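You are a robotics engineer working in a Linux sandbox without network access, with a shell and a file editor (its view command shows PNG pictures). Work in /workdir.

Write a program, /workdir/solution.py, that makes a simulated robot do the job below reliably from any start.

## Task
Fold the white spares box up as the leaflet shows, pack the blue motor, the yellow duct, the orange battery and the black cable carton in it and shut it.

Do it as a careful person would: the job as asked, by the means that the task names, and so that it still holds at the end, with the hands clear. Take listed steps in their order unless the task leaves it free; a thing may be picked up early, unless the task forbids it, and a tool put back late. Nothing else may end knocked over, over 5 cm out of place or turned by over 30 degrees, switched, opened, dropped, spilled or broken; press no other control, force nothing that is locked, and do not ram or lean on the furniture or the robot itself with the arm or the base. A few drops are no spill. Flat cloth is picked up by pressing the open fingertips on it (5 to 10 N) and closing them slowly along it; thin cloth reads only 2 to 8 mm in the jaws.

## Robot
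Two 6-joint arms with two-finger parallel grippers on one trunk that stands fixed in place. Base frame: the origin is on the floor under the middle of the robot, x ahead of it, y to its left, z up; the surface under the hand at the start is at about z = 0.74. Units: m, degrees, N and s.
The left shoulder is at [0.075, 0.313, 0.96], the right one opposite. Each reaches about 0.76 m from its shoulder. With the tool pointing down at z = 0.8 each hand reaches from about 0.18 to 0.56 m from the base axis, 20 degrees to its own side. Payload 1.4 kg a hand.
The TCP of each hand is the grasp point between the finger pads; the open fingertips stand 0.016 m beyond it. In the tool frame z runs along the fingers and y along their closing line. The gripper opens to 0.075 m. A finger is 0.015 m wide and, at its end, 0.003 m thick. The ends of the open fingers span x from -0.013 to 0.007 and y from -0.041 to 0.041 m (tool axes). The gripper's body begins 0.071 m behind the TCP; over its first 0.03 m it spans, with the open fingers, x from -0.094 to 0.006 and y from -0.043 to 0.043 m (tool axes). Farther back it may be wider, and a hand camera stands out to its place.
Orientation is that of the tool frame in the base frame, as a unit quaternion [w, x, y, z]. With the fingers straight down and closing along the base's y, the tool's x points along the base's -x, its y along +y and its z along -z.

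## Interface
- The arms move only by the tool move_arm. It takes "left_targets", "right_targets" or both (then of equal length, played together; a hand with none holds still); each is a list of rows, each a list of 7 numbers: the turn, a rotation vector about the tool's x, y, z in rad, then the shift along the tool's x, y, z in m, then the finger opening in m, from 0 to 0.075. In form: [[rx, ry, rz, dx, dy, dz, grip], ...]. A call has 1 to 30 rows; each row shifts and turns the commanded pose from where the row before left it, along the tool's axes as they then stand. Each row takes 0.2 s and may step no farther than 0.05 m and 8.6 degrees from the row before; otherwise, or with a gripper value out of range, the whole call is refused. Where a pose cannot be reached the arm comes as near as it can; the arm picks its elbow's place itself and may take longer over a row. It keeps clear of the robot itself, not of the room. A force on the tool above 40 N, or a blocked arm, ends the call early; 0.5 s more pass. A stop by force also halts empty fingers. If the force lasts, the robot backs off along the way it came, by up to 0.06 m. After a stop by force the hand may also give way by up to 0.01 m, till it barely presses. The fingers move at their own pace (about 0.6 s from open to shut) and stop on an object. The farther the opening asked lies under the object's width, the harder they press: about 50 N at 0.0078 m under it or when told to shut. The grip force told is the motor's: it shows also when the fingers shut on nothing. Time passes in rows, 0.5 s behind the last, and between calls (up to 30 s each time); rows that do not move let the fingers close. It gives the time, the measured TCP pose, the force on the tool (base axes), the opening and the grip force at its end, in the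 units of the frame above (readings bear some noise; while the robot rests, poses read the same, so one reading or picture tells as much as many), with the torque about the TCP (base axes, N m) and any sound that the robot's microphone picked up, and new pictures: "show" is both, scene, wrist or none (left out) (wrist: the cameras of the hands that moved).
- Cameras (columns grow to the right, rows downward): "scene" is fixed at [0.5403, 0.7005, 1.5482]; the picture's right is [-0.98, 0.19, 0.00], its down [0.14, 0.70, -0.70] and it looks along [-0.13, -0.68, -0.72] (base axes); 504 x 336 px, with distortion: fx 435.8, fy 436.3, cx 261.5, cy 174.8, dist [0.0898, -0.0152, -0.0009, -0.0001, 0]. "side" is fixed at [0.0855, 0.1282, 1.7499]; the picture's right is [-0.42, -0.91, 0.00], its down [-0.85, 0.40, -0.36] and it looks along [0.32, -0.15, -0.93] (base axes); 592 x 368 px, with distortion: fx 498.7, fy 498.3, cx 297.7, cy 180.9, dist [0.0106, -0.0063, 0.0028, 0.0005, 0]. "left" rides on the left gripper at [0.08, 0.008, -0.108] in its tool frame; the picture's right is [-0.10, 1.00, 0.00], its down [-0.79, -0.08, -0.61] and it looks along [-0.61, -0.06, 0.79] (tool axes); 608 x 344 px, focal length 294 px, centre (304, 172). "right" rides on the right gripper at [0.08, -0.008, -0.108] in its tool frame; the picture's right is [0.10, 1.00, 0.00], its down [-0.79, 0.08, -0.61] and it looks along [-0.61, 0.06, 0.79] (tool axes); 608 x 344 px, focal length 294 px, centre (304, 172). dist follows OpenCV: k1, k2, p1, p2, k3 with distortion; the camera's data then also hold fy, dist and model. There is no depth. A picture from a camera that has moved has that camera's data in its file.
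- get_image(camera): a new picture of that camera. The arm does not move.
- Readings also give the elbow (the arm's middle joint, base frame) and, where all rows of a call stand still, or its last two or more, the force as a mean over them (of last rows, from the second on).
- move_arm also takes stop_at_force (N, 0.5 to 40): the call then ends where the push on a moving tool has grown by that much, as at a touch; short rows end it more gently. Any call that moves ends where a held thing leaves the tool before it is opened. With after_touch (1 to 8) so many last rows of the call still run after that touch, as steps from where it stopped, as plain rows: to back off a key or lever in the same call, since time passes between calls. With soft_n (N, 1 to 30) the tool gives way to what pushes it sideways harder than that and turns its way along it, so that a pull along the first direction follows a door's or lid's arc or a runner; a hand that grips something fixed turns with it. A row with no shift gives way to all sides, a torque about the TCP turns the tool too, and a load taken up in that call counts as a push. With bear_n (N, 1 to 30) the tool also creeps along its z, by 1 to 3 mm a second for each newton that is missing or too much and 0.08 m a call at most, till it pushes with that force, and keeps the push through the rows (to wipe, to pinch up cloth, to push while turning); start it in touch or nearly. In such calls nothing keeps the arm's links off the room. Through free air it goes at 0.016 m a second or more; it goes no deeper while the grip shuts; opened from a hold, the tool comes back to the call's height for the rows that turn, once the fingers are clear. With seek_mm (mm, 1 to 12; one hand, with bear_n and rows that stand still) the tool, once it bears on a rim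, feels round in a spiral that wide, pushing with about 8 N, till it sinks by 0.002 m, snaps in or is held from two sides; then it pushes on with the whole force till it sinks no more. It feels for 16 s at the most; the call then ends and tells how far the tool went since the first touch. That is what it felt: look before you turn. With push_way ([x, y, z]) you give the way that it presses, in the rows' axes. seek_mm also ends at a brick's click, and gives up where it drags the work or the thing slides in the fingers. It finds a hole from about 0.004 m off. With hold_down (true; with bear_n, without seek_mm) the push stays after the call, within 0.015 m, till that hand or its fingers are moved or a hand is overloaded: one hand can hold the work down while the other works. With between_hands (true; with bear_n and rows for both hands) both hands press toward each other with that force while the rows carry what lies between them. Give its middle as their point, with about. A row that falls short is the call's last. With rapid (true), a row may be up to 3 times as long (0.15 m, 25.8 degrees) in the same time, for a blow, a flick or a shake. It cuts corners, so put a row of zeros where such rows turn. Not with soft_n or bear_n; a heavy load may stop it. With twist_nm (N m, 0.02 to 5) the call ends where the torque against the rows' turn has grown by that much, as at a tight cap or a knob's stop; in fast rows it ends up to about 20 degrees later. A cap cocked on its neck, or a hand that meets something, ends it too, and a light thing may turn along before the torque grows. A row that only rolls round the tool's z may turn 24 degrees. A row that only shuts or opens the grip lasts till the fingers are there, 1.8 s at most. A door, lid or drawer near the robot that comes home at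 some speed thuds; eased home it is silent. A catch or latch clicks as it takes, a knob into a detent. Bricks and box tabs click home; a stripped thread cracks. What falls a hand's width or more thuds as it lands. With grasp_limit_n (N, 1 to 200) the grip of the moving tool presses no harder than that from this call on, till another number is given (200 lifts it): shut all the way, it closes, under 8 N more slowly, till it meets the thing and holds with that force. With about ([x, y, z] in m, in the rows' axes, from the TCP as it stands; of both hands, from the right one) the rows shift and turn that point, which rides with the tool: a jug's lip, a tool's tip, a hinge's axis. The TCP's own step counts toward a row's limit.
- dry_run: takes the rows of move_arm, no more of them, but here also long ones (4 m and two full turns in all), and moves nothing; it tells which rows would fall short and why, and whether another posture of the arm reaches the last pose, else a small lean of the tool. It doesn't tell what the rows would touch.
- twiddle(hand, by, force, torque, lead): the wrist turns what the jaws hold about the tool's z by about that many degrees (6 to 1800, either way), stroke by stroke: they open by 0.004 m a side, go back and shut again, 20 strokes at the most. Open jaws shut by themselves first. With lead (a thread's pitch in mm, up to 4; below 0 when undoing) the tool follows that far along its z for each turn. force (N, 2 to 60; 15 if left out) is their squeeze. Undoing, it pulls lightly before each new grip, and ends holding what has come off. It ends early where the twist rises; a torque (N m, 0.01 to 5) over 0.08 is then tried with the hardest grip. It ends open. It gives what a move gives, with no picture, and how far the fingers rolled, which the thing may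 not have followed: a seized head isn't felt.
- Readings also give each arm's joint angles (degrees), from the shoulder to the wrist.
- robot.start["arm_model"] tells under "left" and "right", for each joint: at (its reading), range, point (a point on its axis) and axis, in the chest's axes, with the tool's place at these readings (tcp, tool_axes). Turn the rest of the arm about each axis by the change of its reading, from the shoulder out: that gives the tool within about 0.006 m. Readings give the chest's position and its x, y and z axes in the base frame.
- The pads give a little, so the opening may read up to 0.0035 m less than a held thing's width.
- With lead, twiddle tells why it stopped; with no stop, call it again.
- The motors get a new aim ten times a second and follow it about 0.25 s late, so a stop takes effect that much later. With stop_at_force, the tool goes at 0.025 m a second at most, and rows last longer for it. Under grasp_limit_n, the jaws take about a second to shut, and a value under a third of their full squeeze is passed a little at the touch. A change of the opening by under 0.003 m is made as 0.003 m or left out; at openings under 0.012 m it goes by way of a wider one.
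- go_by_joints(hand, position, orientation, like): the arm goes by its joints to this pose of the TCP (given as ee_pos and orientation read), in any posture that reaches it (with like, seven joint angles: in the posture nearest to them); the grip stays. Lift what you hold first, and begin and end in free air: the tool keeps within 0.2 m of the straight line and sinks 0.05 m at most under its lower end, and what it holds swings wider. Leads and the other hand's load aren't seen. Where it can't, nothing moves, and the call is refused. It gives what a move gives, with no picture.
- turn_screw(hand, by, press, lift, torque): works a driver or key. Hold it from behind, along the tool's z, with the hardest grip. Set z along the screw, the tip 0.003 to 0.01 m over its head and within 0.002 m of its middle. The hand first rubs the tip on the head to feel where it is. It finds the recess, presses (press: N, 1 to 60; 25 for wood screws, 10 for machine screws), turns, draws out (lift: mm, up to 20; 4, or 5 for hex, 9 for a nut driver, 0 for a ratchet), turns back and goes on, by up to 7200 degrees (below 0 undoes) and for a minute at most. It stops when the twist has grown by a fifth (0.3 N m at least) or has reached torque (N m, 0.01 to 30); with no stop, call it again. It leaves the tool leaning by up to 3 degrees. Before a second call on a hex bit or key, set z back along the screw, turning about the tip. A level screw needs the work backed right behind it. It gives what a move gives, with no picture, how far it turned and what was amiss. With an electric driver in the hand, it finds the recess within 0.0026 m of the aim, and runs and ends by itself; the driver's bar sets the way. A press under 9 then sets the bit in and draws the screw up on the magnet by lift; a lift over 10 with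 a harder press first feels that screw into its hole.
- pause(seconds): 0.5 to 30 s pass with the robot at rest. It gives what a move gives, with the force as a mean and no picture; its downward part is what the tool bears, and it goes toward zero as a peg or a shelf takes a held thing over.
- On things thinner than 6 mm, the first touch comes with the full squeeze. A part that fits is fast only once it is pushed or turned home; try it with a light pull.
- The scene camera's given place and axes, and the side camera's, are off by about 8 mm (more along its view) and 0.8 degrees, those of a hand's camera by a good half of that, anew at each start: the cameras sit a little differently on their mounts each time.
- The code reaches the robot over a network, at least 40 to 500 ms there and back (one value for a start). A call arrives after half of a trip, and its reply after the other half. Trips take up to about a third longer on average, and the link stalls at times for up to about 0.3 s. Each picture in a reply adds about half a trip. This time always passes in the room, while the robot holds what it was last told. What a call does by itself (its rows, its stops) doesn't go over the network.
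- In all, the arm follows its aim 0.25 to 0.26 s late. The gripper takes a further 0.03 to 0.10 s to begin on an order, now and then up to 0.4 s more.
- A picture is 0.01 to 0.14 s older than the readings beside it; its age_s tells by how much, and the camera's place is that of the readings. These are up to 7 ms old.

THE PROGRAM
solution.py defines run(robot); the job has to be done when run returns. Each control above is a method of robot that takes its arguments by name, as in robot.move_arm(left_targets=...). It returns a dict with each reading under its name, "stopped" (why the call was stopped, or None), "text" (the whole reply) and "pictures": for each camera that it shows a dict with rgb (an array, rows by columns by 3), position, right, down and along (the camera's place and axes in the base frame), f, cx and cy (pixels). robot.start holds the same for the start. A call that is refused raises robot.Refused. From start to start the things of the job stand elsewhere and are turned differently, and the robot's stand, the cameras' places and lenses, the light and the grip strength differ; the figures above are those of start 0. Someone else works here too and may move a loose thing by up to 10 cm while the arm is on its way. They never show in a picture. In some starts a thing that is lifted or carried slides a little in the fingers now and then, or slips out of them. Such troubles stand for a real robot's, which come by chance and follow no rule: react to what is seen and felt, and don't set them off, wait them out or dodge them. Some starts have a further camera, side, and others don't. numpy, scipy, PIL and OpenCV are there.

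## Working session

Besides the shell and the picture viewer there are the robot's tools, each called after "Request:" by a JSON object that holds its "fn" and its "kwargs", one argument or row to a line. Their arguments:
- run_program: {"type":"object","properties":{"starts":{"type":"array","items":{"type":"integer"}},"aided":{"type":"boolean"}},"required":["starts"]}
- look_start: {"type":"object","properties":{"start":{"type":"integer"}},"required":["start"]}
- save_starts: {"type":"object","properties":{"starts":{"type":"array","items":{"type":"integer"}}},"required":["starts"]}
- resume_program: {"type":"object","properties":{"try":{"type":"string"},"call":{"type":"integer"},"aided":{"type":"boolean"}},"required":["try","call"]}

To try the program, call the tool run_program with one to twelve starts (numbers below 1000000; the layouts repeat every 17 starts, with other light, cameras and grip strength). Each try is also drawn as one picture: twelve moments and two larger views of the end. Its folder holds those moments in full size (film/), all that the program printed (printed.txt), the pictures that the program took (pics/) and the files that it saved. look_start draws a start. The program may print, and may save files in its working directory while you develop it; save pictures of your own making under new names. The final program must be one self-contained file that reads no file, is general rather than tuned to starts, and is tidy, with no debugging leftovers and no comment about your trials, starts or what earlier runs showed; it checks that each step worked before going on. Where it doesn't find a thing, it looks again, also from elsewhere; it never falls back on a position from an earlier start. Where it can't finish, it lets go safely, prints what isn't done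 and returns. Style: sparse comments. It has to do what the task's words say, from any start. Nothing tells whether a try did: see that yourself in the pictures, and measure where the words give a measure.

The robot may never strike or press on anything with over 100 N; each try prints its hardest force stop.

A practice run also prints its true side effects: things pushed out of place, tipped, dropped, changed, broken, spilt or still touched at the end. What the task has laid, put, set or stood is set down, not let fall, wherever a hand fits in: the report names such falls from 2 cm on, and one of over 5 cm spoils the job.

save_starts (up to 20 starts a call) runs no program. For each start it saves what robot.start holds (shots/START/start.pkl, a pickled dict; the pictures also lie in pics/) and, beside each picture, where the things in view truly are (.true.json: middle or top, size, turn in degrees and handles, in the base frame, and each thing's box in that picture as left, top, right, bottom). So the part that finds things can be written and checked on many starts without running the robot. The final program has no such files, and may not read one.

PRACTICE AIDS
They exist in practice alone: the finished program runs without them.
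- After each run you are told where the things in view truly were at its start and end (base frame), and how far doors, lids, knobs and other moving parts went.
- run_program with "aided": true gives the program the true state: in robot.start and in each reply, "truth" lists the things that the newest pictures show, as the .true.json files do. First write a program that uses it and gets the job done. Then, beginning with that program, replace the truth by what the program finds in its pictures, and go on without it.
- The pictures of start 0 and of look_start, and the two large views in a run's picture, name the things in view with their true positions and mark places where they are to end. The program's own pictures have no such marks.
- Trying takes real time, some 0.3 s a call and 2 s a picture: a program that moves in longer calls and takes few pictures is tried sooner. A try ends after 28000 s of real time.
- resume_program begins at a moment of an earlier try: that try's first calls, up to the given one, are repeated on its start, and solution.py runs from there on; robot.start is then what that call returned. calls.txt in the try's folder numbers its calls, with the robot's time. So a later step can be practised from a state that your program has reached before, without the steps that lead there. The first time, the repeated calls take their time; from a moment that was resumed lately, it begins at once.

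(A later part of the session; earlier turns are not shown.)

```bash
cd /workdir; cat src/c_box.py src/d_eye.py src/e_survey.py dev/dbg.py dev/g0.py dev/fake.py
```

```text
# ---- the box: x runs along the front wall, y toward the lid, z up from the table ----

CARD = 3.0
Panel = namedtuple('Panel', 'parent hinge out outline')


def whole(half):
    return half + [(-x, y) for x, y in half[::-1]]


def sided(name, parent, hinge, out, outline):
    return {word + name: Panel(parent.format(word), (s * hinge[0], hinge[1]), (s * out[0], out[1]),
                               [(s * x, y) for x, y in outline][::s]) for word, s in (('left ', -1), ('right ', 1))}


PANELS = {
    'base': Panel(None, (0, 0), (0, 0), whole([(101.5, -59.2), (101.5, 59.1)])),
    **sided('side', 'base', (101.5, 0), (1, 0), [(101.5, -56), (143, -56), (143, 56), (101.5, 56)]),
    **sided('front ear', '{}side', (122, -56), (0, -1), [(104.5, -56), (104.5, -109), (131, -109), (141, -90), (141, -56)]),
    **sided('back ear', '{}side', (122, 56), (0, 1), [(141, 56), (141, 83), (130.5, 103), (105, 103), (105, 56)]),
    'front wall': Panel('base', (0, -59.2), (0, -1), whole([(103, -100.1), (103, -59.2)])),
    'wall top': Panel('front wall', (0, -100.1), (0, -1), whole([(98, -106.9), (98.5, -100.1)])),
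    'inner wall': Panel('wall top', (0, -106.9), (0, -1),
                        whole([(38.5, -146), (40.5, -149.5), (71, -149.5), (73, -146), (96, -146), (98, -106.9)])),
    'back wall': Panel('base', (0, 59.1), (0, 1), whole([(102, 59.1), (102, 100.2)])),
    'lid': Panel('back wall', (0, 100.2), (0, 1), whole([(97, 100.2), (97, 208.3)])),
    **sided('wing', 'lid', (97, 154), (1, 0), [(97, 106.5), (103, 108), (110, 112.5), (119.5, 123), (130, 142), (130, 188), (97, 202)]),
    'flap': Panel('lid', (0, 208.3), (0, 1), whole([(91.5, 208.3), (80, 240.5)])),
}


NAMES = list(PANELS)


def flat_map():
    """Which panel lies at each half millimetre of the flat blank."""
    cells = np.full((1000, 1000), -1, np.int16)
    for k, panel in enumerate(PANELS.values()):
        cv2.fillPoly(cells, [np.int32(np.round(2 * np.array(panel.outline) + 500))], k)
    return cells


FLAT = flat_map()


def panel_at(points):
    cells = np.clip(np.nan_to_num(2 * points[..., :2] + 500.5), 0, 999).astype(int)
    return FLAT[cells[..., 1], cells[..., 0]]


def rims():
    """Points round every panel, with their panel and their outward normal."""
    rows = []
    for k, panel in enumerate(PANELS.values()):
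        corners = np.c_[panel.outline, np.zeros(len(panel.outline))]
        sense = np.sign(np.cross(corners, np.roll(corners, -1, 0))[:, 2].sum())
        for a, b in zip(corners, np.roll(corners, -1, 0)):
            count = int(np.linalg.norm(b - a) / 5)
            rows += [(k, a + (b - a) * (i + 0.5) / count, sense * np.cross(unit(b - a), Z)) for i in range(count)]
    return map(np.array, zip(*rows))


RIM_PANEL, RIM, RIM_OUT = rims()
RIM_CUT = panel_at(RIM + 0.8 * RIM_OUT) < 0
EXTENT = np.array([(np.min(p.outline, 0), np.max(p.outline, 0)) for p in PANELS.values()])


class Box:
    def __init__(self, pose, angles=()):
        self.pose = pose
        self.angles = {name: 0.0 for name in NAMES[1:]} | dict(angles)
        sheets = {'base': pose}
        for name, angle in self.angles.items():
            parent, hinge, (x, y), _ = PANELS[name]
            sheets[name] = sheets[parent] @ turn((y, -x, 0), angle, (*hinge, CARD / 2))
        self.sheets = np.array(list(sheets.values()))

    def bent(self, angles):
        return Box(self.pose, self.angles | angles)

    def moved(self, pose):
        return Box(pose, self.angles)

    def crease(self, name):
        """A panel's frame in the middle of its crease: x along the crease, y out along the panel, z to its inner face."""
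        _, hinge, (x, y), _ = PANELS[name]
        return self.sheets[NAMES.index(name)] @ frame(np.array([[y, x, 0], [-x, y, 0], [0, 0, 1]]), (*hinge, CARD / 2))

    def placed(self, panels, points):
        """Where points of the flat blank lie now."""
        return np.einsum('nij,nj->ni', self.sheets[panels, :3, :3], points) + self.sheets[panels, :3, 3]

    def local(self, points):
        """The points as each panel sees them, in the frame of the flat blank."""
        return (np.atleast_2d(points) - self.sheets[:, None, :3, 3]) @ self.sheets[:, :3, :3]

    def hits(self, eye, points):
        """For each panel and point: at which share of the way the line of sight meets the panel."""
        start, end = self.local(eye), self.local(points)
        share = (CARD * (start[..., 2] > 0) - start[..., 2]) / (end[..., 2] - start[..., 2] + 1e-9)
        met = panel_at(start + share[..., None] * (end - start)) == np.arange(len(NAMES))[:, None]
        return np.where(met & (share > 0), share, np.inf)

    def distance(self, points):
        local = self.local(points)
        beside = np.maximum(EXTENT[:, :1] - local[..., :2], local[..., :2] - EXTENT[:, 1:]).clip(0)
        return np.sqrt((beside ** 2).sum(2) + (local[..., 2] - CARD / 2) ** 2).min(0) - CARD / 2

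    def rim(self):
        return self.placed(RIM_PANEL, RIM)


def spot(x, y, yaw=0):
    return shift(x, y, TABLE) @ turn(Z, yaw)


def where(pose):
    return np.array([*pose[:2, 3], heading(pose[:3, 0])])


# ---- seeing ----

CELL = 4
GRID = np.stack([*np.meshgrid(np.arange(80, 920, CELL), np.arange(-620, 620, CELL), indexing='ij')], -1)


def cell(points):
    """Row and column of the table's grid under the points."""
    index = np.round((np.asarray(points)[..., :2] - GRID[0, 0]) / CELL).astype(int)
    return tuple(np.moveaxis(np.clip(index, 0, np.array(GRID.shape[:2]) - 1), -1, 0))


def lens(picture):
    return frame(np.array([picture[k] for k in ('right', 'down', 'along')]).T, 1000 * np.array(picture['position']))


class View:
    """One picture; eye is the pose of its camera."""

    def __init__(self, name, picture, eye):
        self.name, self.picture, self.eye = name, picture, eye
        self.rgb = np.asarray(picture['rgb'], np.float32)
        self.white = self.rgb.min(2)
        self.focal = np.array([picture['f'], picture.get('fy', picture['f'])])
        self.hidden = np.zeros(self.white.shape, np.float32)

    def pixels(self, points, eye=None):
        x, y, z = np.moveaxis(at(inv(self.eye if eye is None else eye), points), -1, 0)
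        x, y = x / np.maximum(z, 1e-3), y / np.maximum(z, 1e-3)
        k1, k2, p1, p2, k3 = self.picture.get('dist', np.zeros(5))
        r = np.minimum(x * x + y * y, 1.2)
        gain = 1 + r * (k1 + r * (k2 + r * k3)) + 2 * (p1 * y + p2 * x)
        uv = np.stack([x * gain + p2 * r, y * gain + p1 * r], -1) * self.focal + [self.picture['cx'], self.picture['cy']]
        return np.where(z[..., None] > 15, uv.clip(-9e3, 9e3) - 0.5, -1e4)

    def hide(self):
        """Masks the robot."""
        self.hidden[:] = 0
        for balls in [part for hand, q, gap in self.arms for part in hand.body(q, gap)] + [PLATE]:
            uv = self.pixels(balls[:, None, :3] + (1.1 * balls[:, None, 3:] + 3) * AROUND).reshape(-1, 2)
            if (uv[:, 0] > -1e4).sum() > 2:
                cv2.fillConvexPoly(self.hidden, cv2.convexHull(np.int32(uv[uv[:, 0] > -1e4])), 1)

    def sample(self, image, uv):
        return map_coordinates(image, [uv[..., 1], uv[..., 0]], order=1, cval=np.nan)

    def open(self, uv):
        return self.sample(self.hidden, uv) == 0

    def from_above(self, height=0):
        """The picture laid on the table's grid, with NaN where it shows nothing of it."""
        uv = np.float32(self.pixels(np.dstack([GRID, np.full(GRID.shape[:2], TABLE + height)])))
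        return np.where(self.open(uv)[..., None], cv2.remap(self.rgb, uv, None, cv2.INTER_LINEAR), np.nan)


AROUND = np.array([unit(np.array(v) - 1) for v in np.ndindex(3, 3, 3)])
Edges = namedtuple('Edges', 'panels points uv normals')


def edges(view, box):
    """Where the picture should step from white card to a cut edge or to the table."""
    eye = view.eye[:3, 3]
    upper = (box.local(eye)[RIM_PANEL, 0, 2] > CARD / 2)[:, None]
    near, far = RIM + CARD * Z * upper, RIM + CARD * Z * ~upper
    points = box.placed(RIM_PANEL, near)
    ray = points - eye
    reach = np.linalg.norm(ray, axis=1)
    across = np.cross(box.placed(RIM_PANEL, near + np.cross(Z, RIM_OUT)) - points, ray)
    across *= np.sign((across * (box.placed(RIM_PANEL, near + RIM_OUT) - points)).sum(1))[:, None]
    across *= (reach / view.focal[0] / (np.linalg.norm(across, axis=1) + 1e-9))[:, None]
    strip = ((box.placed(RIM_PANEL, far) - points) * across).sum(1) / ((across ** 2).sum(1) + 1e-9)
    inner, outer = (box.hits(eye, points + across * s[:, None]) for s in (np.full(len(RIM), -1.5), strip.clip(0) + 1.5))
    others = np.where(np.arange(len(NAMES))[:, None] == RIM_PANEL, np.inf, np.minimum(inner, outer))
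    free = others.min(0) > 1 - 5 / reach
    inner, outer, dark = np.isfinite(inner.min(0)), np.isfinite(outer.min(0)), RIM_CUT & (strip > 0.9)
    first, second = free & inner & (dark | ~outer), free & dark & outer
    panels, flat = np.r_[RIM_PANEL[first], RIM_PANEL[second]], np.r_[near[first], far[second]]
    points, along = box.placed(panels, flat), np.cross(Z, np.r_[RIM_OUT[first], RIM_OUT[second]])
    uv = view.pixels(points)
    normals = (view.pixels(box.placed(panels, flat + along)) - uv)[:, ::-1] * [1, -1]
    normals *= np.sign((normals * (view.pixels(points + np.r_[across[first], -across[second]]) - uv)).sum(1))[:, None]
    normals /= np.linalg.norm(normals, axis=1)[:, None] + 1e-9
    seen = view.open(uv + 3 * normals) & view.open(uv - 3 * normals) & normals.any(1)
    return Edges(panels[seen], flat[seen], uv[seen], normals[seen])


def steps(view, found, radius):
    """The fall in brightness across each edge, at offsets up to radius, and these offsets."""
    offsets = np.arange(-radius - 1, radius + 1.1, 0.5)
    line = view.sample(view.white, found.uv[:, None] + offsets[:, None] * found.normals[:, None])
    inside, outside = line[:, :-4], line[:, 4:]
    lit = np.clip(3 * inside / np.nanmax(np.c_[line, np.ones(len(line))], 1)[:, None] - 1.4, 0, 1)
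    return np.nan_to_num(lit * (inside - outside) / (inside + 20)), offsets[2:-2]


def support(view, box, radius=1.5):
    """How well the picture bears out each edge, from -1 to 1."""
    found = edges(view, box)
    return found.panels, np.clip(steps(view, found, radius)[0].max(1, initial=0) / 0.1 - 1, -1, 1)


def match(view, box, radius):
    """The edges, moved to where the picture has them."""
    found = edges(view, box)
    fall, offsets = steps(view, found, radius + 1)
    best = offsets[(fall * (1 - 0.5 * np.abs(offsets) / (radius + 2))).argmax(1)][:, None]
    peak = np.where(np.abs(offsets - best) < 1.6, fall, 0)
    weight = (peak - 0.4 * peak.max(1)[:, None]).clip(0) + 1e-9
    moved = found._replace(uv=found.uv + found.normals * ((weight @ offsets) / weight.sum(1))[:, None])
    return Edges(*(column[peak.max(1) > 0.08] for column in moved))


def refine(views, model, x, sigma, radii, extra=lambda x: ()):
    """Fits x, which is expected within sigma of zero; model(x) gives the box and the cameras' poses."""
    for radius in radii:
        box, eyes = model(x)
        for view, eye in zip(views, eyes):
            view.eye = eye
        found = [match(view, box, radius) for view in views]

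        def misses(x):
            box, eyes = model(x)
            return np.concatenate([((view.pixels(box.placed(e.panels, e.points), eye) - e.uv) * e.normals).sum(1)
                                   for view, eye, e in zip(views, eyes, found)] + [extra(x), x / sigma])

        miss = misses(x)
        J = np.array([(misses(x + 0.01 * row) - miss) / 0.01 for row in np.diag(sigma)]).T
        count, step, weight = sum(len(e.uv) for e in found), np.zeros(len(x)), np.ones(len(miss))
        for slack in radius * np.array([1, 0.6, 0.4, 0.3, 0.25, 0.25]):
            weight[:count] = 0.3 / (1 + ((miss + J @ step)[:count] / slack) ** 2) / max(slack, 0.6) ** 2
            information = J.T @ (J * weight[:, None])
            step = -np.linalg.solve(information, J.T @ (weight * miss))
        x = x + step * sigma
    for view, eye in zip(views, model(x)[1]):
        view.eye = eye
    return x, sigma * np.sqrt(np.diag(np.linalg.inv(information)))


def search(views, box, yaws):
    """For each turn the place where the box fits the pictures best, the likeliest first."""
    maps, rough = [], []
    for view in views:
        white = view.from_above(CARD).min(2)
        table, card = np.nanpercentile(white[30:140, 80:240], [35, 93])
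        maps.append(np.float32(np.nan_to_num(np.clip(4 * (white - table) / (card - table + 1) - 1.6, -1, 1))))
    for yaw in yaws:
        turned, score = box.moved(spot(*box.pose[:2, 3], yaw)), 0
        for view, white in zip(views, maps):
            rim, eye, shape = turned.rim(), view.eye[:3, 3], np.zeros((161, 161), np.float32)
            rim = eye + (rim - eye) * (eye[2] - TABLE - CARD) / (eye[2] - rim[:, 2:])
            for k in range(len(NAMES)):
                corners = (rim[RIM_PANEL == k, :2] - box.pose[:2, 3])[:, ::-1] / CELL + 80
                cv2.fillConvexPoly(shape, cv2.convexHull(np.int32(corners.round())), 1)
            halo = cv2.dilate(shape, np.ones((9, 9))) - shape
            score = score + cv2.filter2D(white, -1, shape / shape.sum() - halo / halo.sum(), borderType=cv2.BORDER_CONSTANT)
        rough.append((score.max(), *GRID.reshape(-1, 2)[score.argmax()], yaw))
    return [box.moved(spot(*place)) for _, *place in sorted(rough, reverse=True)]


# ---- finding the blank, and learning from it where the cameras and the fingertips truly lie ----

HAND_ERROR = np.array([1.5, 1.5, 1.5, 3, 1.5, 1.5, 12, 12, 8, 4, 4, 4, 0.6, 0.6, 0.6])
EYE_ERROR = np.array([8, 8, 12, 0.8, 0.8, 0.8])
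PEEPS = [(-40, 90, 190, -30, 20, 0), (0, 150, 120, 0, 10, -30), (20, 70, 130, -80, 10, 0), (-30, 10, 150, -60, 30, 15),
         (-10, 80, 120, 50, 0, -10), (30, 130, 110, -100, 30, 0), (-20, -20, 130, -15, 5, -10), (50, 60, 170, -20, 30, 0)]


def slid(box, x):
    return box.moved(box.pose @ shift(x[0], x[1], 0) @ turn(Z, x[2]))


def find_blank(views):
    """The flat blank as each fixed camera has it, if any shows it."""
    found = []
    for view in views:
        for box in search([view], Box(spot(400, 0)), range(0, 360, 5))[:3]:
            x, _ = refine([view], lambda x: (slid(box, x), [view.eye]), np.zeros(3), np.array([10., 10, 5]), (6, 4, 2))
            found.append((support(view, slid(box, x))[1].sum(), slid(box, x)))
    score, box = max(found, key=lambda pair: pair[0])
    return box if score > 110 else None


def fingertips(views):
    """The pixels of the two open fingertips, which stand still in the hand's pictures."""
    bright = cv2.GaussianBlur(np.max([view.rgb.max(2) for view in views], axis=0), (0, 0), 0.6)
    tips = []
    for u, v in views[0].pixels(at(views[0].hand.pose(views[0].q), OPEN_TIPS)).astype(int):
        window = cv2.resize(bright[v - 30:v + 40, u - 35:u + 35], None, fx=8, fy=8)
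        dark = window < (np.percentile(window[-150:], 10) + np.median(window[:100])) / 2
        labels = cv2.connectedComponents(np.uint8(dark))[1]
        rows, columns = np.nonzero(labels == np.bincount(labels[-1][dark[-1]], minlength=2).argmax())
        end = (rows > rows.min() + 8) & (rows < rows.min() + 32)
        tips.append(((columns[end].mean() + 0.5) / 8 + u - 35.5, rows.min() / 8 + v - 30.5))
    return np.array(tips)


OPEN_TIPS = np.array([(9.5, -39, 0), (9.5, 39, 0)])


def lined_up(view, box):
    """The camera's pose, tilted and panned so that the blank lies near its edges in the picture."""
    found = edges(view, box)
    shifts = np.array(list(np.ndindex(21, 21))) * 5. - 50
    uv = found.uv + shifts[:, None]
    inside, outside = (view.sample(view.white, uv + s * found.normals) for s in (-5, 5))
    u, v = shifts[np.nan_to_num((inside - outside) / (inside + 20)).clip(-0.2, 0.3).sum(1).argmax()]
    return view.eye @ turn(np.array([v, -u, 0]) / view.focal[0], np.degrees(1))


def calibrate(rig, views, blank):
    names, tips = list(rig.eyes), {h: fingertips([v for v in views if v.hand is h]) for h in rig.hands}
    told = dict(rig.eyes)

    def unpack(x):
        return slid(blank, x), dict(zip(rig.hands, x[3:33].reshape(2, 15))), {
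            name: told[name] @ nudge(error) for name, error in zip(names, x[33:].reshape(-1, 6))}

    def model(x):
        box, fixes, eyes = unpack(x)
        return box, [view.hand.eye(view.q, fixes[view.hand]) if view.hand else eyes[view.name] for view in used]

    def tip_misses(x):
        fixes = unpack(x)[1]
        return np.ravel([2 * (next(v for v in views if v.hand is h).pixels(OPEN_TIPS, h.mount @ nudge(fixes[h][9:])) - tips[h])
                         for h in rig.hands])

    sigma = np.r_[20, 20, 3, HAND_ERROR, HAND_ERROR, np.tile(EYE_ERROR, len(names))]
    used = [view for view in views if not view.hand]
    x, _ = refine(used, model, np.zeros(len(sigma)), sigma, (14, 10, 6, 3, 2), tip_misses)
    for hand in rig.hands:
        own, box, aims = [view for view in views if view.hand is hand], unpack(x)[0], []
        for view in own:
            start = lined_up(view, box)
            error = np.array([15., 15, 15, 3, 3, 3])
            refine([view], lambda e: (box, [start @ nudge(e)]), np.zeros(6), error, (16, 10, 6, 3))
            aims.append((view, view.eye, max(support(view, box)[1].sum(), 0) / 100))
        part = slice(3, 18) if hand is rig.left else slice(18, 33)

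        def off(fix):
            gone = [(inv(eye) @ hand.eye(view.q, fix), weight) for view, eye, weight in aims]
            return np.r_[np.ravel([weight * np.r_[T[:3, 3] / 4, spin(T)] for T, weight in gone]), fix / HAND_ERROR / 2]

        x[part] = least_squares(off, np.zeros(15), loss='cauchy').x
    used = views
    x, _ = refine(used, model, x, sigma, (8, 5, 3, 2, 2), tip_misses)
    rig.box, fixes, rig.eyes = unpack(x)
    for hand in rig.hands:
        hand.fix = fixes[hand]
        hand.goal = Way(hand.pose(), hand.grip)
    for view in views:
        view.hide()
    return x


def wide(hand):
    return Way(tool((240, 480 * hand.side, 950), 0, 10), 75)


def survey(rig):
    views = [rig.view(name, rig.robot.start['pictures'][name]) for name in rig.eyes]
    rig.travel({h: wide(h) for h in rig.hands})
    views += [rig.view(name) for name in rig.eyes]
    blank = find_blank(views)
    middle = np.clip(at(blank.pose, (0, 45, 0)), (330, -60, TABLE), (410, 60, TABLE))
    for hand in rig.hands:
        for x, y, z, yaw, lean, roll in PEEPS:
            pose = tool(middle + (x, y * hand.side, z), yaw * hand.side, lean, roll * hand.side)
            rig.travel({hand: hand.pose(hand.nearest(pose)), rig.other(hand): wide(rig.other(hand))})
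            rig.pause(0.5)
            views.append(rig.view(hand.name))
        views += [rig.view(name) for name in rig.eyes]
    return views, blank

import pickle, os, sys
np.set_printoptions(precision=1, suppress=True, linewidth=200)
PARTS_ = ['left side', 'right side', 'left front ear', 'right front ear', 'left back ear', 'right back ear', 'front wall', 'wall top', 'inner wall', 'back wall', 'lid', 'left lid wing', 'right lid wing', 'lid flap']
SHORT = dict(zip(PARTS_, 'LS RS LF RF LB RB FW WT IW BW LID LW RW FL'.split()))
MINE = {p: p.replace('lid wing', 'wing').replace('lid flap', 'flap') for p in PARTS_}
LOG = []; TRUTH = {}; WHY = []
def note(reply):
    for t in reply.get('truth') or []: TRUTH[t['name']] = t
def debug(rig):
    r = rig.reply; note(r)
    for line in r['text'].splitlines():
        if any(w in line for w in ('sound', 'heard', 'reach', 'clear', 'click', 'thud')): print('  !', line[:200])
    if r['stopped']: print("  ! stopped", r["stopped"][:90])
def angles():
    return {MINE[p]: TRUTH['white spares box ' + p]['now'] for p in PARTS_ if 'white spares box ' + p in TRUTH}
def true_box():
    b = TRUTH['white spares box']
    return Box(spot(b['centre'][0] * 1000, b['centre'][1] * 1000, b['yaw']), angles())
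def pack_views(views):
    return [(v.name, v.picture, [(q, g) for h, q, g in v.arms]) for v in views]
def run(robot):
    note(robot.start); rig = Rig(robot)
    views, blank = survey(rig)
    pickle.dump(dict(start=robot.start, views=pack_views(views), truth=TRUTH), open('survey.pkl', 'wb'))
    print('blank', where(blank.pose), where(true_box().pose), rig.reply['time'])
"""Kinematic stand-in with the start's pictures. usage: fake.py starts..."""
import sys, pickle, os, json, glob, numpy as np
from scipy.spatial.transform import Rotation as Ro
os.makedirs('/tmp/fake', exist_ok=True); os.chdir('/tmp/fake')
ns = {}; exec(compile(open('/workdir/solution.py').read(), '/workdir/solution.py', 'exec'), ns)
class Fake:
    class Refused(Exception): pass
    def __init__(s, n):
        s.start = pickle.load(open(f'/workdir/shots/{n}/start.pkl', 'rb')); s.t = 0; s.calls = 0
        s.start['truth'] = [t for f in glob.glob(f'/workdir/shots/{n}/pics/*.true.json') for t in (lambda j: j if isinstance(j, list) else j.get('things', j))(json.load(open(f)))]
        s.r = dict(s.start, truth=None)
    def reply(s):
        for h in s.rig.hands:
            T = ns['links'](h.side, h.aim)[-1]; x, y, z, w = Ro.from_matrix(T[:3, :3]).as_quat()
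            s.r[h.name + '_ee_pos'] = T[:3, 3] / 1000; s.r[h.name + '_orientation'] = [w, x, y, z]
        s.calls += 1
        return dict(s.r, time=round(s.t, 1), stopped=None, text='')
    def move_arm(s, **k):
        n = len(k.get('left_targets') or k.get('right_targets')); s.t += 0.2 * n + 0.8
        for side in ('left', 'right'):
            if k.get(side + '_targets'): s.r[side + '_finger_gap'] = k[side + '_targets'][-1][6]
        return s.reply()
    def pause(s, seconds): s.t += seconds + 0.3; return s.reply()
    def get_image(s, camera): s.t += 0.4; return s.reply()
init = ns['Rig'].__init__
def hook(self, robot): init(self, robot); robot.rig = self
ns['Rig'].__init__ = hook
ns['Hand'].bias = lambda s, w, q: 0
ns['STICK'][:] = 1e-3
if __name__ == '__main__':
    for n in sys.argv[1:]:
        f = Fake(int(n)); ns['run'](f); print(n, 'fake ok, time', round(f.t), 'calls', f.calls)
```

```bash
cd /workdir; cat dev/lib.py dev/shut_ok.py
```

```text
def moment(name, angle):
    length = {'side': 112, 'ear': 36, 'wing': 96, 'flap': 183}.get(name.split()[-1], 200)
    return length * np.interp(angle, [0, 15, 90], [0, 1.1, 1.4])

def up(way, dz, grip=None):
    way = way if isinstance(way, Way) else Way(way)
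    return Way(shift(0, 0, dz) @ way.pose, way.grip if grip is None else grip)

def travel(rig, ends, floor=65):
    paths = {}
    for h, end in ends.items():
        end = end if isinstance(end, Way) else Way(end)
        q0, q1 = h.joints(h.goal.pose), h.joints(end.pose)
        if margin(q1) < 0.2: raise Trouble(f'{h.name} cannot reach {end.pose[:3,3]} {q1}')
        t = np.linspace(0, 1, 7)[1:]
        for bump in range(0, 40, 3):
            poses = [h.pose(q0 + (q1 - q0) * u - bump * np.sin(np.pi * u) * np.eye(6)[1]) for u in t]
            if min(T[2, 3] for T in poses[:-1]) >= min(TABLE + floor, h.goal.pose[2, 3], end.pose[2, 3]) - 1: break
        g = h.goal.grip if end.grip is None else end.grip
        paths[h] = [Way(T, h.goal.grip + (g - h.goal.grip) * u) for T, u in zip(poses, t)]
    rig.move(paths, 230)

HOLD = {}
def press(rig, h, T, f, grip=0, go=True):
    if go: travel(rig, {h: up(T, 70, grip)})
    rig.move({h: [up(T, 8, grip)]}, 160)
    rig.move({h: [T, Way(T, grip, -5 * Z)]}, 22); rig.move({h: [Way(T, grip, -f * Z)]}, 80)
    HOLD[h] = Way(T, grip, -f * Z)

def work(rig, h, ways, speed, share=0.7):
    o = rig.left if h is rig.right else rig.right
    base = HOLD[o]
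    ways = [w if isinstance(w, Way) else Way(w) for w in ways]
    return rig.move({h: ways, o: [base._replace(force=base.force - share * w.force * [1, 1, 0]) for w in ways]}, speed)

def lift(rig, *hands, dz=70):
    rig.move({h: [Way(h.goal.pose), shift(0, 0, dz) @ h.goal.pose] for h in hands}, 200)

def finger(C, s, r, z, slant, gap, inward=0, across=0, down=0, base=None, which=1, along=0):
    """The outer finger's pad edge at a point of crease frame C; slant is taken from frame base."""
    R = (C if base is None else base)[:3, :3] @ turn(X, -slant)[:3, :3] @ np.diag([s, -s, -1])
    pad = np.array([0, -which * s * gap / 2, 0])
    F = C[:3, :3] @ [0, -inward, across] - down * Z
    return Way(frame(R, at(C, (along, r, z))) @ shift(-pad), gap, F, np.cross(R @ pad, F))

def prise(rig, h, C, s, reach, pivot, top, N, across, slant=10, g=30, follow=1.0, step=10):
    """Lifts the edge at reach in frame C about a hinge at pivot."""
    B = lambda a: C @ turn(X, a, (0, pivot, 0))
    def f(a, r, z, **k):
        for more in range(60):
            way = finger(B(a), s, r, z, slant + more + (1 - follow) * a, g, **k)
            if margin(h.joints(way.pose)) > 3: break
        return way
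    now = lambda: at(inv(C), h.touch((0, -s * h.gap / 2, 0)))
    rig.move({h: [f(0, reach + 8, 6)]}, 160); rig.settle(h, within=1.5)
    rig.move({h: [f(0, reach + 8, -1.5), f(0, reach + 7, -1.5, down=5)]}, 25)
    z0 = now()[2]
    work(rig, h, [f(0, reach, z0, inward=N + 1, down=2)], 20)
    print('edge', now(), round(z0, 1), h.push(), brief())
    for a in list(range(step, top, step)) + [top]:
        work(rig, h, [f(b, reach, z0, inward=N, across=across) for b in (a - step / 2, a)], 60)
        print('  lift', a, at(inv(B(a)) @ C, now()), h.push(), h.q, brief())
    work(rig, h, [f(b, reach, z0, inward=N * 0.7) for b in np.linspace(top, 5, 4)[1:]] + [f(3, reach + 12, z0)], 100)
    print('lifted', brief())
    return z0

def crack_side(rig, h, holder, sg, slant):
    box = true_box(); near = 'right side' if sg > 0 else 'left side'
    C = box.bent({near: 0}).crease(near); T = box.pose @ tool((-122 * sg, 0, 3), 90, 0, -15 * sg)
    travel(rig, {h: up(finger(C, sg, 50, 0, slant, 30), 70), holder: up(T, 70, 0)})
    press(rig, holder, T, 20, go=False)
    prise(rig, h, C, sg, 41.5, -203, 35, 3.5, 0.5, slant)
    lift(rig, h, holder)

def fold_side(rig, h, holder, name, top=156):
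    box = true_box().bent({name: 0}); sg = s = 1 if name[0] == 'r' else -1; g = 30
    C = box.crease(name); T = box.pose @ tool((-50 * sg, 0, 3), 90, 0, -25 * sg)
    f = lambda a, r, z, slant, **k: finger(C @ turn(X, a), s, r, z, slant, g, base=C, **k)
    travel(rig, {h: up(f(0, 52, 0, 32), 70), holder: up(T, 70, 0)})
    press(rig, holder, T, 24, go=False)
    rig.move({h: [f(0, 52, 7, 32)]}, 160); rig.settle(h, within=1.5)
    rig.move({h: [f(0, 51, 0, 32), f(0, 50, -1, 32, down=4), f(0, 33, -1, 32, inward=2, down=2)]}, 25); print('scoop', at(inv(C), h.touch((0, -s * h.gap / 2, 0))), brief())
    def arc(a, load=1):
        r = np.interp(a, [15, 45], [32, 27])
        return f(a, r, np.interp(a, [90, 150], [-1.5, -3]), np.interp(a, [45, 90], [32, 6]), across=load * (0.9 * moment(name, a) / np.interp(a, [50, 70], [41, r]) + np.interp(a, [130, 143, 156], [0, 7, 10])))
    for aa in ((15, 30, 45), (60,), (75,), (90,), (105,), (120,), (132,), (143,), (150,), (top,)):
        work(rig, h, [arc(a) for a in aa], 60); p = at(inv(C @ turn(X, true_box().angles[name])), h.touch((0, -s * h.gap / 2, 0))); print(aa[-1], p, h.push(), round(true_box().angles[name],1))
    for k in range(2): rig.take(rig.robot.pause(seconds=1.5)); print(brief(()))
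    work(rig, h, [arc(a, (a - 82) / 80) for a in (130, 110, 92, 82)] + [up(arc(74, 0), 50)], 100); print('side done', brief(()))
    lift(rig, holder)

def fold_ear(rig, h, name, to=152, hold=2):
    box = true_box(); a0 = box.angles[name]
    def way(a, g, z=0, m=0):
        C = box.bent({name: a}).crease(name); sg = np.sign(C[2, 0])
        R = C[:3, :3] @ np.array([[0, -1, 0], [0, 0, sg], [-sg, 0, 0]]).T
        return Way(frame(R, at(C, (sg * (2 + z), 30, 0))), g, 0 * Z, m * C[:3, 0])
    above = lambda a, z: frame(way(a, 0).pose[:3, :3], way(a0, 0, z).pose[:3, 3])
    start = next(a for a in np.arange(a0, 60, 2) if margin(h.joints(above(a, 55))) > 2)
    to = next(a for a in np.arange(to, 100, -2) if margin(h.joints(way(a, 0).pose)) > 2)
    g = 28 + 0.7 * (start - a0)
    over = lambda z: Way(above(start, z), g)
    travel(rig, {h: over(55)})
    rig.move({h: [over(25)]}, 200); rig.settle(h, within=1.5)
    rig.move({h: [over(0), way(start, 0), way(start, 0)]}, 80); print('ear gap', h.gap, start, to, brief())
    rig.move({h: [way(a, 0, 0, moment(name, a)) for a in np.linspace(start, to, 8)[1:]]}, 100); print(h.push(), h.q, brief())
    rig.take(rig.robot.pause(seconds=hold))
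    rig.move({h: [way(a, 0, 0, (a - 84) * 0.8) for a in np.linspace(to, 88, 4)[1:]] + [way(88, 25), way(88, 25, 55)]}, 100); print('ear done', brief())

SIZE = {'blue motor': (50, 50, 28), 'yellow duct': (52, 52, 26), 'orange battery': (68, 20, 20), 'black cable carton': (68, 28, 18)}
def item(name):
    t = TRUTH[name]
    return shift(t['centre'][0] * 1000, t['centre'][1] * 1000, TABLE) @ turn(Z, t['yaw'])
def carry(rig, h, name, yaw0, target, lean=0, high=80):
    w, ht = SIZE[name][1:]
    A = tool(item(name)[:3, 3] + [0, 0, 7], yaw0, lean)
    B = target @ tool((0, 0, 7), 0, lean)
    g = min(w + 30, 75)
    travel(rig, {h: up(A, 70, g)})
    rig.move({h: [up(A, 35)]}, 160); rig.settle(h, within=1.5)
    rig.move({h: [A, Way(A, w - 6), Way(A, w - 6)]}, 100); print(name, 'gap', h.gap)
    rig.move({h: [up(A, high)]}, 160)
    travel(rig, {h: up(B, high)}, high)
    rig.move({h: [up(B, 50)]}, 160); rig.settle(h, within=1.5)
    rig.move({h: [up(B, 8)]}, 100); rig.move({h: [Way(B, None, -2 * Z), Way(B, w + 8)]}, 30)
    lift(rig, h); print('placed', TRUTH[name]['centre'], TRUTH[name]['yaw'])

def drag(rig, h, spot, target, yaw, N=6):
    box = true_box(); grip = inv(box.pose) @ tool(at(box.pose, (*spot, 3)), yaw)
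    A, B = box.pose @ grip, target @ grip
    press(rig, h, A, N, 60)
    way = unit(B[:3, 3] - A[:3, 3]); sense = np.sign(spin(B @ inv(A))[2])
    rig.move({h: [Way(blend(A, B, t), 60, -N * Z + 1.5 * way, sense * 150 * Z) for t in (0.05, 0.5, 1)]}, 120)
    for i in range(3):
        off = (B[:3, 3] - h.pose()[:3, 3]) * [1, 1, 0]; da = spin(B @ inv(h.pose()))[2]
        print('  off', off, round(da, 1), brief())
        if np.linalg.norm(off) < 4 and abs(da) < 1.5: break
        g = h.goal
        rig.move({h: [g._replace(force=g.force + 0.15 * off, torque=g.torque + 150 * da * Z)]}, 60)
    T = h.pose()
    rig.move({h: [Way(T, 60, -3 * Z), up(T, 70)]}, 160); print('dragged', brief())

def roll_on(rig, h, holder):
    box = true_box().bent({'front wall': 0, 'wall top': 0, 'inner wall': 0}); s = 1
    C = box.crease('front wall'); T = box.pose @ tool((-25, 15, 4.5), 0, 0, -35)
    def f(wall, curl, r, slant, gap, across=0, shove=0, back=3, z=-1.5):
        top = np.interp(curl, [0, 26, 103], [0, 13, 90])
        D = box.bent({'front wall': wall, 'wall top': top, 'inner wall': curl - top}).crease('inner wall')
        R = C[:3, :3] @ turn(X, -slant)[:3, :3] @ np.diag([s, -s, -1])
        tip = np.array([0, s * (gap / 2 + back), 0])
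        F = across * D[:3, 2] - shove * C[:3, 1]
        return Way(frame(R, at(D, (0, r, z))) @ shift(-tip), gap, F, np.cross(R @ tip, F))
    travel(rig, {h: up(f(0, 0, 54, 35, 0, z=6), 60), holder: up(T, 70, 0)})
    press(rig, holder, T, 24, go=False)
    rig.move({h: [f(0, 0, 54, 35, 0, z=12)]}, 160); rig.settle(h, within=1.5)
    rig.move({h: [f(0, 0, 50, 35, 0, z=6), f(0, 0, 30, 35, 0, 0, 1, z=6)]}, 50)
    print('scoop', at(inv(C), h.touch()), brief())
    keys = [(20, 5, 27, 35, 0, 1.5, 1.5), (40, 15, 27, 35, 0, 2.5, 1), (65, 15, 28, 32, 10, 2.8, 0.5), (85, 15, 30, 30, 30, 3), (92, 30, 30, 28, 44, 5), (90, 55, 30, 28, 44, 7),
            (90, 80, 30, 25, 42, 7.5, 1, 1.5), (90, 105, 30, 12, 38, 7, 5, 0), (90, 125, 30, 0, 34, 6, 9, 0)]
    for k in keys:
        work(rig, h, [f(*k)], 60); print(k[:2], at(inv(box.pose), h.touch()), round(h.gap, 1), h.push(), brief(('LB','RB','LW','RW')))
    mark(rig, 'curled')
    tuck(rig, h, holder)

def tuck(rig, h, holder):
    box = true_box()
    say = lambda w: print(w, at(inv(box.pose), h.touch()), round(h.gap, 1), h.push(), brief(('LS','RS','LF','RF','LB','RB','LW','RW')))
    R0 = h.goal.pose[:3, :3]
    W = lambda g, z, dn: Way(frame(R0, at(box.pose, (0, -60.7 + g / 2, z))), g, -dn * Z)
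    rig.move({h: [W(29, 14, 10)]}, 40); say('down')
    for dn in (10, 14, 18):
        rig.move({h: [W(29, 4, dn)]}, 40); say(dn)
        if at(inv(box.pose), h.touch())[2] < 8: break
    rig.move({h: [W(29, 4, 3)]}, 100); say('eased')
    lift(rig, holder)
    rig.move({h: [W(9, 4, 3)._replace(grip=0)]}, 30); say('shut')
    squeeze(rig, h, 0); say('again')
    mark(rig, 'squeezed')
    for n in (20, 10, 5):
        squeeze(rig, h, 0, n); say(n)
    T = h.pose()
    squeeze(rig, h, 24, 200); say('open')
    rig.move({h: [Way(T), up(T, 60)]}, 120); say('rolled')

def seat(rig, h):
    box = true_box()
    say = lambda w: print(w, at(inv(box.pose), h.touch()), round(h.gap, 1), h.push(), brief(('LS','RS','LF','RF','LB','RB','LW','RW')))
    T = box.pose @ tool((0, -54.5, 44))
    rig.move({h: [up(T, 20, 0)]}); rig.settle(h, within=1.0)
    rig.move({h: [up(T, 5), Way(T, 0, -4 * Z)]}, 22); say(4)
    for n in (8, 12, 16, 20, 25, 30):
        rig.move({h: [Way(T, 0, -n * Z)]}, 60); say(n)
    lift(rig, h, dz=40); say('seated')

def squeeze(rig, h, grip, limit=None):
    rig.send([{h: (h.aim, grip)}], jolts=3, **({} if limit is None else dict(grasp_limit_n=limit)))
    h.goal = h.goal._replace(grip=grip)

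def front_grip(box, yaw=0):
    return box.pose @ tool((0, -55.8, 20), yaw)

def raise_lid(rig, h, holder):
    box = true_box().bent({'back wall': 0, 'lid': 0, 'flap': 0}); C = box.crease('back wall'); s = -1
    A = front_grip(box)
    def f(a, r, slant, across=0, inward=0, z=-1.5):
        D = C @ turn(X, a)
        R = C[:3, :3] @ turn(X, -slant)[:3, :3] @ np.diag([s, -s, -1])
        F = across * D[:3, 2] - inward * D[:3, 1]
        return Way(frame(R, at(D, (0, r, z))) @ shift(0, -3 * s, 0), 0, F)
    travel(rig, {h: up(f(0, 200, 40), 60)})
    pinch(rig, holder, A)
    rig.move({holder: [up(A, 28)]}, 100); print('lifted', brief(), TRUTH.get('white spares box lid flap'))
    rig.move({h: [f(0, 200, 40, z=8)]}, 150); rig.settle(h, within=1.5)
    rig.move({h: [f(0, 172, 40, z=8), f(8, 172, 40, 0, 1)]}, 60); print('under', at(inv(C), h.touch()), brief())
    rig.move({holder: [up(A, 5)]}, 100); rig.move({holder: [Way(A, 0, -10 * Z)]}, 30); HOLD[holder] = holder.goal
    for a in (20, 40, 60, 80, 98, 110):
        work(rig, h, [f(b, 170 - 0.15 * max(b - 60, 0), 40 - 0.3 * max(b - 80, 0), 1.5, np.interp(b, [20, 60], [1, 0])) for b in (a - 10, a)], 120, 0); print(a, at(inv(C @ turn(X, a)), h.touch()), h.push(), brief())
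    rig.take(rig.robot.pause(seconds=2)); print(brief())
    rig.move({h: [f(b, 170, 40) for b in (100, 80, 60, 50)] + [f(48, 215, 40)]}, 160); print('raised', brief())

def aside(rig, *hands):
    travel(rig, {h: tool((330, 260 * h.side, 870), -20 * h.side, 10) for h in hands})

def wall_grip(box, name, s, lean, along=0, r=20):
    C = box.crease(name)
    return frame(C[:3, :3] @ np.array([[s, 0, 0], [0, 0, -1], [0, s, 0]]), at(C, (along, r, 0))) @ turn(Y, -lean)

def pinch(rig, h, A):
    travel(rig, {h: up(A, 50, 30)})
    rig.move({h: [up(A, 28)]}, 200); rig.settle(h, within=1.5)
    rig.move({h: [A, Way(A, 0), Way(A, 0)]}, 100); print('gap', h.gap)

def swing(rig, target):
    for stroke in range(3):
        box = true_box(); options = []; ts = np.linspace(0, 1, 11)
        moves = [blend(box.pose, target, t) @ inv(box.pose) for t in ts]
        for h in rig.hands:
            for name in ('left side', 'right side'):
                for s in (1, -1):
                    for lean in (0, 15, 30, 40):
                        A = wall_grip(box, name, s, lean)
                        room = np.minimum.accumulate([min(margin(h.joints(shift(0, 0, z) @ M @ A)) for z in (0, 50)) for M in moves])
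                        n = (room > 4).sum()
                        options.append((n, room[n - 1] - 0.1 * lean, len(options), h, A, name, s, lean))
        n, score, _, h, A, *rest = max(options); print(n, score, h.name, rest)
        B = moves[n - 1] @ A
        aside(rig, *[o for o in rig.hands if o is not h])
        pinch(rig, h, A)
        rig.move({h: [M @ A for M in moves[1:n]]}, 120); rig.settle(h, within=1.5)
        rig.move({h: [Way(B, 25), up(B, 50, 25)]}, 160); pretend(pose=moves[n - 1] @ box.pose); print('swung', brief())
        if n == len(ts): break

def tilt_crack(rig, h, holder, name, top=45):
    box = true_box().bent({name: 0}); C = box.crease(name); sg = np.sign(PANELS[name].out[1])
    T = box.pose @ tool((-20, sg * 86, 4.5), 0, 0, -35 * sg)
    moves = [C @ turn(X, -a) @ inv(C) for a in np.linspace(0, top, 6)]
    options = []
    for side in ('left side', 'right side'):
        for s in (1, -1):
            for lean in (-15, 0, 15, 30, 40):
                A = wall_grip(box, side, s, lean)
                A = shift(-15 * sg * box.pose[:3, 1]) @ A
                room = min(margin(h.joints(P)) for P in [shift(0, 0, 50) @ A] + [M @ A for M in moves])
                options.append((min(room, 20) + 0.2 * lean, len(options), A, side, s, lean, room))
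    _, _, A, *rest = max(options); print(rest)
    if FAKE: print('apart', apart(T, 0, moves[-1] @ A, 0), clear(Box(moves[-1] @ box.pose, box.bent({name: top}).angles), T, 0))
    travel(rig, {holder: up(T, 70, 0)})
    pinch(rig, h, A)
    press(rig, holder, T, 20, go=False)
    axis = C[:3, 0]
    rig.move({h: [Way(M @ A, 0, 0 * Z, -250 * axis) for M in moves[1:]]}, 100); print(h.push(), brief())
    rig.move({h: [moves[-2] @ A, moves[-3] @ A]}, 120)
    rig.move({holder: [Way(T), shift(0, 0, 60) @ T @ shift(0, 0, -40)]}, 200)
    rig.move({h: [M @ A for M in moves[-4::-1]]}, 120); print('back', brief())
    rig.move({h: [Way(A, 25), up(A, 60, 25)]}, 160); print('cracked', brief())

def poke(h, p):
    return tool(p, -58 * h.side, 20)

def shove(rig, target, spots, N=5):
    box = true_box(); ts = np.linspace(0, 1, 7)
    path = {h: [at(blend(box.pose, target, t), (*spots[h], 4)) for t in ts] for h in rig.hands}
    travel(rig, {h: up(poke(h, path[h][0]), 70, 0) for h in rig.hands})
    rig.move({h: [up(poke(h, path[h][0]), 8)] for h in rig.hands}, 160)
    rig.move({h: [poke(h, path[h][0]), Way(poke(h, path[h][0]), 0, -N * Z)] for h in rig.hands}, 25)
    grip = {h: at(inv(box.pose), h.touch()) for h in rig.hands}
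    path = {h: [at(blend(box.pose, target, t), (*grip[h][:2], 4)) for t in ts] for h in rig.hands}
    for k in (0, 2, 4):
        rig.move({h: [Way(poke(h, b), 0, -N * Z + 0.45 * N * unit(b - a)) for a, b in zip(path[h][k:k + 2], path[h][k + 1:])] for h in rig.hands}, 100)
        print('  slid', *[at(inv(true_box().pose), h.touch()) - grip[h] for h in rig.hands], *[h.push() for h in rig.hands], brief())
    rig.move({h: [Way(poke(h, h.touch()), 0, -3 * Z), up(poke(h, h.touch()), 70)] for h in rig.hands}, 160); print('shoved', brief())

def wing_frame(box, name, a):
    """x toward the flap, y out along the wing, z = x cross y."""
    C = box.bent({name: a}).crease(name)
    return C if name[0] == 'l' else C @ np.diag([-1, 1, -1, 1])

def wing_pinch(box, name, a, beta, r=25, u=28):
    return wing_frame(box, name, a) @ frame(np.array([[0, 0, -1], [-1, 0, 0], [0, 1, 0]]), (u, r, 0)) @ turn(Y, beta)

def flap_pinch(box, bw, lid, fl, lean=0, r=14, along=0):
    C = box.bent({'back wall': bw, 'lid': lid, 'flap': fl}).crease('flap')
    return C @ frame(np.array([[-1, 0, 0], [0, 0, -1], [0, -1, 0]]), (along, r, 0)) @ turn(Y, -lean)

def click(rig, h):
    box = true_box(); T = box.pose @ tool((0, -55, 6))
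    squeeze(rig, h, 0, 12)
    rig.move({h: [Way(T, 0, -14 * Z)]}, 40)
    rig.move({h: [Way(T, 0, -3 * Z)]}, 100)
    squeeze(rig, h, 24, 200); lift(rig, h, dz=60); print('clicked', brief())

def place(rig, holder, target):
    A, B = holder.goal.pose, front_grip(Box(target))
    rig.move({holder: [Way(A), Way(blend(A, B, 0.5)), Way(B)]}, 120); rig.settle(holder, within=1.5)
    rig.move({holder: [Way(B, 0, -10 * Z)]}, 60); HOLD[holder] = holder.goal
    pretend(pose=target); print('placed', brief())

def fold_wing(rig, h, name, lid, beta=30, to=158, hold=3):
    box = true_box().bent(lid); sg = 1 if name[0] == 'l' else -1
    axis = wing_frame(box, name, 0)[:3, 0] * sg
    def way(a, g, m=0, out=0):
        return Way(wing_pinch(box, name, a, beta, 27, 25) @ shift(0, 0, -out), g, 0 * Z, m * axis)
    a0 = next(a for a in range(0, 30, 2) if min(margin(h.joints(way(a, 0, 0, o).pose)) for o in (0, 50)) > 3)
    travel(rig, {h: way(a0, 50, 0, 50)}, 150)
    rig.move({h: [way(a0, 50, 0, 25)]}, 200); rig.settle(h, within=1.5)
    rig.move({h: [way(a0, 50), way(a0, 0), way(a0, 0)]}, 80); print('wing gap', h.gap, brief(()))
    for aa in ((30, 45, 60, 80), (100, 120), (140,), (150,), (to,)):
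        rig.move({h: [way(a, 0, moment(name, a) * (1 + 0.05 * max(a - 140, 0))) for a in aa]}, 100); print(aa[-1], round(h.gap, 1), h.push(), brief(('LS','RS','LF','RF','LB','RB','FW','WT','IW')))
    rig.take(rig.robot.pause(seconds=hold))
    rig.move({h: [way(a, 0, (a - 86) * 1.8) for a in np.linspace(to, 90, 4)[1:]] + [way(90, 16), way(90, 16, 0, 50)]}, 100); print('wing done', brief(('LS','RS','LF','RF','LB','RB','FW','WT','IW')))

def fold_flap(rig, h, lid, to=112, lean=35):
    box = true_box(); bw, ld = lid['back wall'], lid['lid']
    def way(fl, g, m=0, out=0):
        t = np.interp(fl, [0, 70], [0, 1])
        return Way(flap_pinch(box, bw - 10 * t, ld - 10 * t, fl, lean) @ shift(0, 0, -out), g, 0 * Z, m * box.pose[:3, 0])
    say = lambda w: print(w, round(h.gap, 1), h.push(), brief(('LS','RS','LF','RF','LB','RB','FW','WT','IW')))
    travel(rig, {h: way(0, 50, 0, 50)}, 150)
    rig.move({h: [way(0, 50, 0, 30)]}, 200); rig.settle(h, within=1.5)
    rig.move({h: [way(0, 50), way(0, 0), way(0, 0)]}, 80); say('flap gap')
    for aa in ((20, 40, 60), (80, 100), (to,)):
        rig.move({h: [way(a, 0, moment('flap', a)) for a in aa]}, 100); say(aa[-1])
    rig.move({h: [way(a, 0, (a - 56) * 4) for a in np.linspace(to, 58, 4)[1:]] + [way(58, 40), way(58, 40, 0, 50)]}, 100); say('flap done')

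def release(rig, h):
    T = h.goal.pose
    rig.move({h: [Way(T), Way(T, 26), up(T, 60, 26)]}, 160)

def shut(rig, h, o):
    box = true_box(); B = box.pose
    say = lambda w: print(w, at(inv(B), h.touch((0, -h.gap / 2, 0))), h.push(), at(inv(B), o.touch()), o.push(), brief(('LS','RS','LF','RF','LB','RB','WT','IW')))
    def lid(bw, ld, s, gap, roll, press=0, shove=0, off=0):
        C = box.bent({'back wall': bw, 'lid': ld}).crease('lid')
        T = B @ tool(at(inv(B) @ C, (0, s, -1.5 - off)), 0, 0, -roll) @ shift(0, gap / 2, 0)
        F = press * C[:3, 2]; G = -shove * B[:3, 1]
        return Way(T, gap, F + G, np.cross(T[:3, 1] * gap / 2, G - F))
    def astride(phi, press, shove=0, back=0):
        p = at(inv(B) @ box.bent({'back wall': 90, 'lid': 90 - phi}).crease('lid'), (0, 58, -1.5))
        d = np.array([61 + back, 32]) - p[1:]
        return lid(90, 90 - phi, 58, np.linalg.norm(d), -heading(d), press, shove)
    def funnel(y, z, roll, force=0, gap=13):
        return Way(B @ tool((0, y, z), 0, 0, roll) @ shift(0, gap / 2, 0), gap, force * B[:3, 1])
    bw, ld = box.angles['back wall'], box.angles['lid']
    travel(rig, {h: up(lid(bw, ld, 130, 0, 40, off=25), 30), o: up(funnel(-85, 25, 45), 50)}, 120)
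    rig.move({h: [lid(bw, ld, 130, 0, 40, off=25), lid(bw, ld, 92, 0, 40, off=15)], o: [funnel(-85, 25, 45), funnel(-73, 25, 45)]}, 120); say('ready')
    for t in (0.35, 0.7, 1):
        rig.move({h: [lid(bw + (90 - bw) * t, ld + (26 - ld) * t, 92 - 8 * t, 20 * t, 40, 1.5 * t)]}, 100); say(t)
    rig.move({h: [lid(90, 38, 70, 50, 42, 2.5)]}, 100); say(52)
    for phi, back in ((42, 8), (32, 6), (23, 2)):
        rig.move({h: [astride(phi, 3.5, 0, back)]}, 80); say(phi)
    mark(rig, 'k')
    rig.move({o: [funnel(-95, 25, 40), funnel(-95, 39, 35)]}, 120); rig.settle(o, within=1.5)
    for y, n in ((-80, 1), (-70, 4), (-61, 9)):
        rig.move({o: [funnel(y, 39, 35, n)], h: [astride(23, 3, n)]}, 40); say(('tuck', y))
    for phi, n in ((15, 6), (8, 8)):
        rig.move({h: [astride(phi, n, 9)]}, 40); say(phi)
    rig.move({o: [funnel(-61, 39, 35), funnel(-90, 39, 35)], h: [astride(8, 8), astride(6, 9)]}, 80); say('off')
    for n in (10, 16):
        rig.move({h: [astride(0, n)]}, 40); say(('press', n))
    rig.take(rig.robot.pause(seconds=2))
    rig.move({h: [astride(0, 0, 0, 5), up(astride(0, 0, 0, 8), 60)]}, 80); say('free')
    for k in range(2): rig.take(rig.robot.pause(seconds=3)); say('wait')
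def main(robot):
    rig,L,R=harness(robot); restore(rig,'045_start13/k')
    pretend(pose=shift(391,-1,TABLE)@turn(Z,-11),BW=90,LID=74)
    h,o=L,R
    box = true_box(); B = box.pose
    say = lambda w: print(w, at(inv(B), h.touch((0, -h.gap / 2, 0))), h.push(), at(inv(B), o.touch((0,o.gap/2,0))), o.push(), brief(('LS','RS','LF','RF','LB','RB','WT','IW','LW','RW')))
    def lid(bw, ld, s, gap, roll, press=0, shove=0, off=0):
        C = box.bent({'back wall': bw, 'lid': ld}).crease('lid')
        T = B @ tool(at(inv(B) @ C, (0, s, -1.5 - off)), 0, 0, -roll) @ shift(0, gap / 2, 0)
        F = press * C[:3, 2]; G = -shove * B[:3, 1]
        return Way(T, gap, F + G, np.cross(T[:3, 1] * gap / 2, G - F))
    def astride(phi, press, shove=0, back=0):
        p = at(inv(B) @ box.bent({'back wall': 90, 'lid': 90 - phi}).crease('lid'), (0, 64, -1.5))
        d = np.array([61 + back, 32]) - p[1:]
        return lid(90, 90 - phi, 64, np.linalg.norm(d), -heading(d), press, shove)
    def funnel(y, z, roll, force=0, gap=14.5, down=0):
        return Way(B @ tool((0, y, z), 0, 0, roll) @ shift(0, gap / 2, 0), gap, force * B[:3, 1] - down * Z)

    rig.move({o: [funnel(-105, 25, 45,0,13), funnel(-105, 42, 35)], h:[astride(26,2)]}, 120); rig.settle(o, within=1.5); say('up')
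    for y, n in ((-85, 2), (-73, 6), (-61, 12)):
        rig.move({o: [funnel(y, 42, 35, n, down=-0.4*n)], h: [astride(24, 3+0.3*n, 0.7*n)]}, 40); say(('tuck', y))
    mark(rig,'tucked')
    rig.move({o: [funnel(-61, 36, 35, 11, down=2)], h: [astride(24, 6, 8)]}, 40); say('seat')
    for phi, n in ((18, 12), (14, 18), (10,24), (8, 30)):
        rig.move({h: [astride(phi, n, 8)]}, 40); say(phi)
        if at(inv(B), h.touch((0, -h.gap / 2, 0)))[2] < 58: break
    rig.move({o: [funnel(-61, 36, 35)], h: [astride(10, 8)]}, 80); say('eased')
    rig.move({o: [Way(o.goal.pose @ shift(0,0,-40))], h: [astride(8, 8)]}, 80); say('off')
    for n in (10, 16, 24):
        rig.move({h: [astride(0, n)]}, 40); say(('press', n))
    mark(rig,'pressed')
    rig.take(rig.robot.pause(seconds=2))
    rig.move({h: [astride(0, 0, 0, 5), up(astride(0, 0, 0, 8), 100)]}, 80); say('free')
    for k in range(2): rig.take(rig.robot.pause(seconds=3)); say('wait')
```

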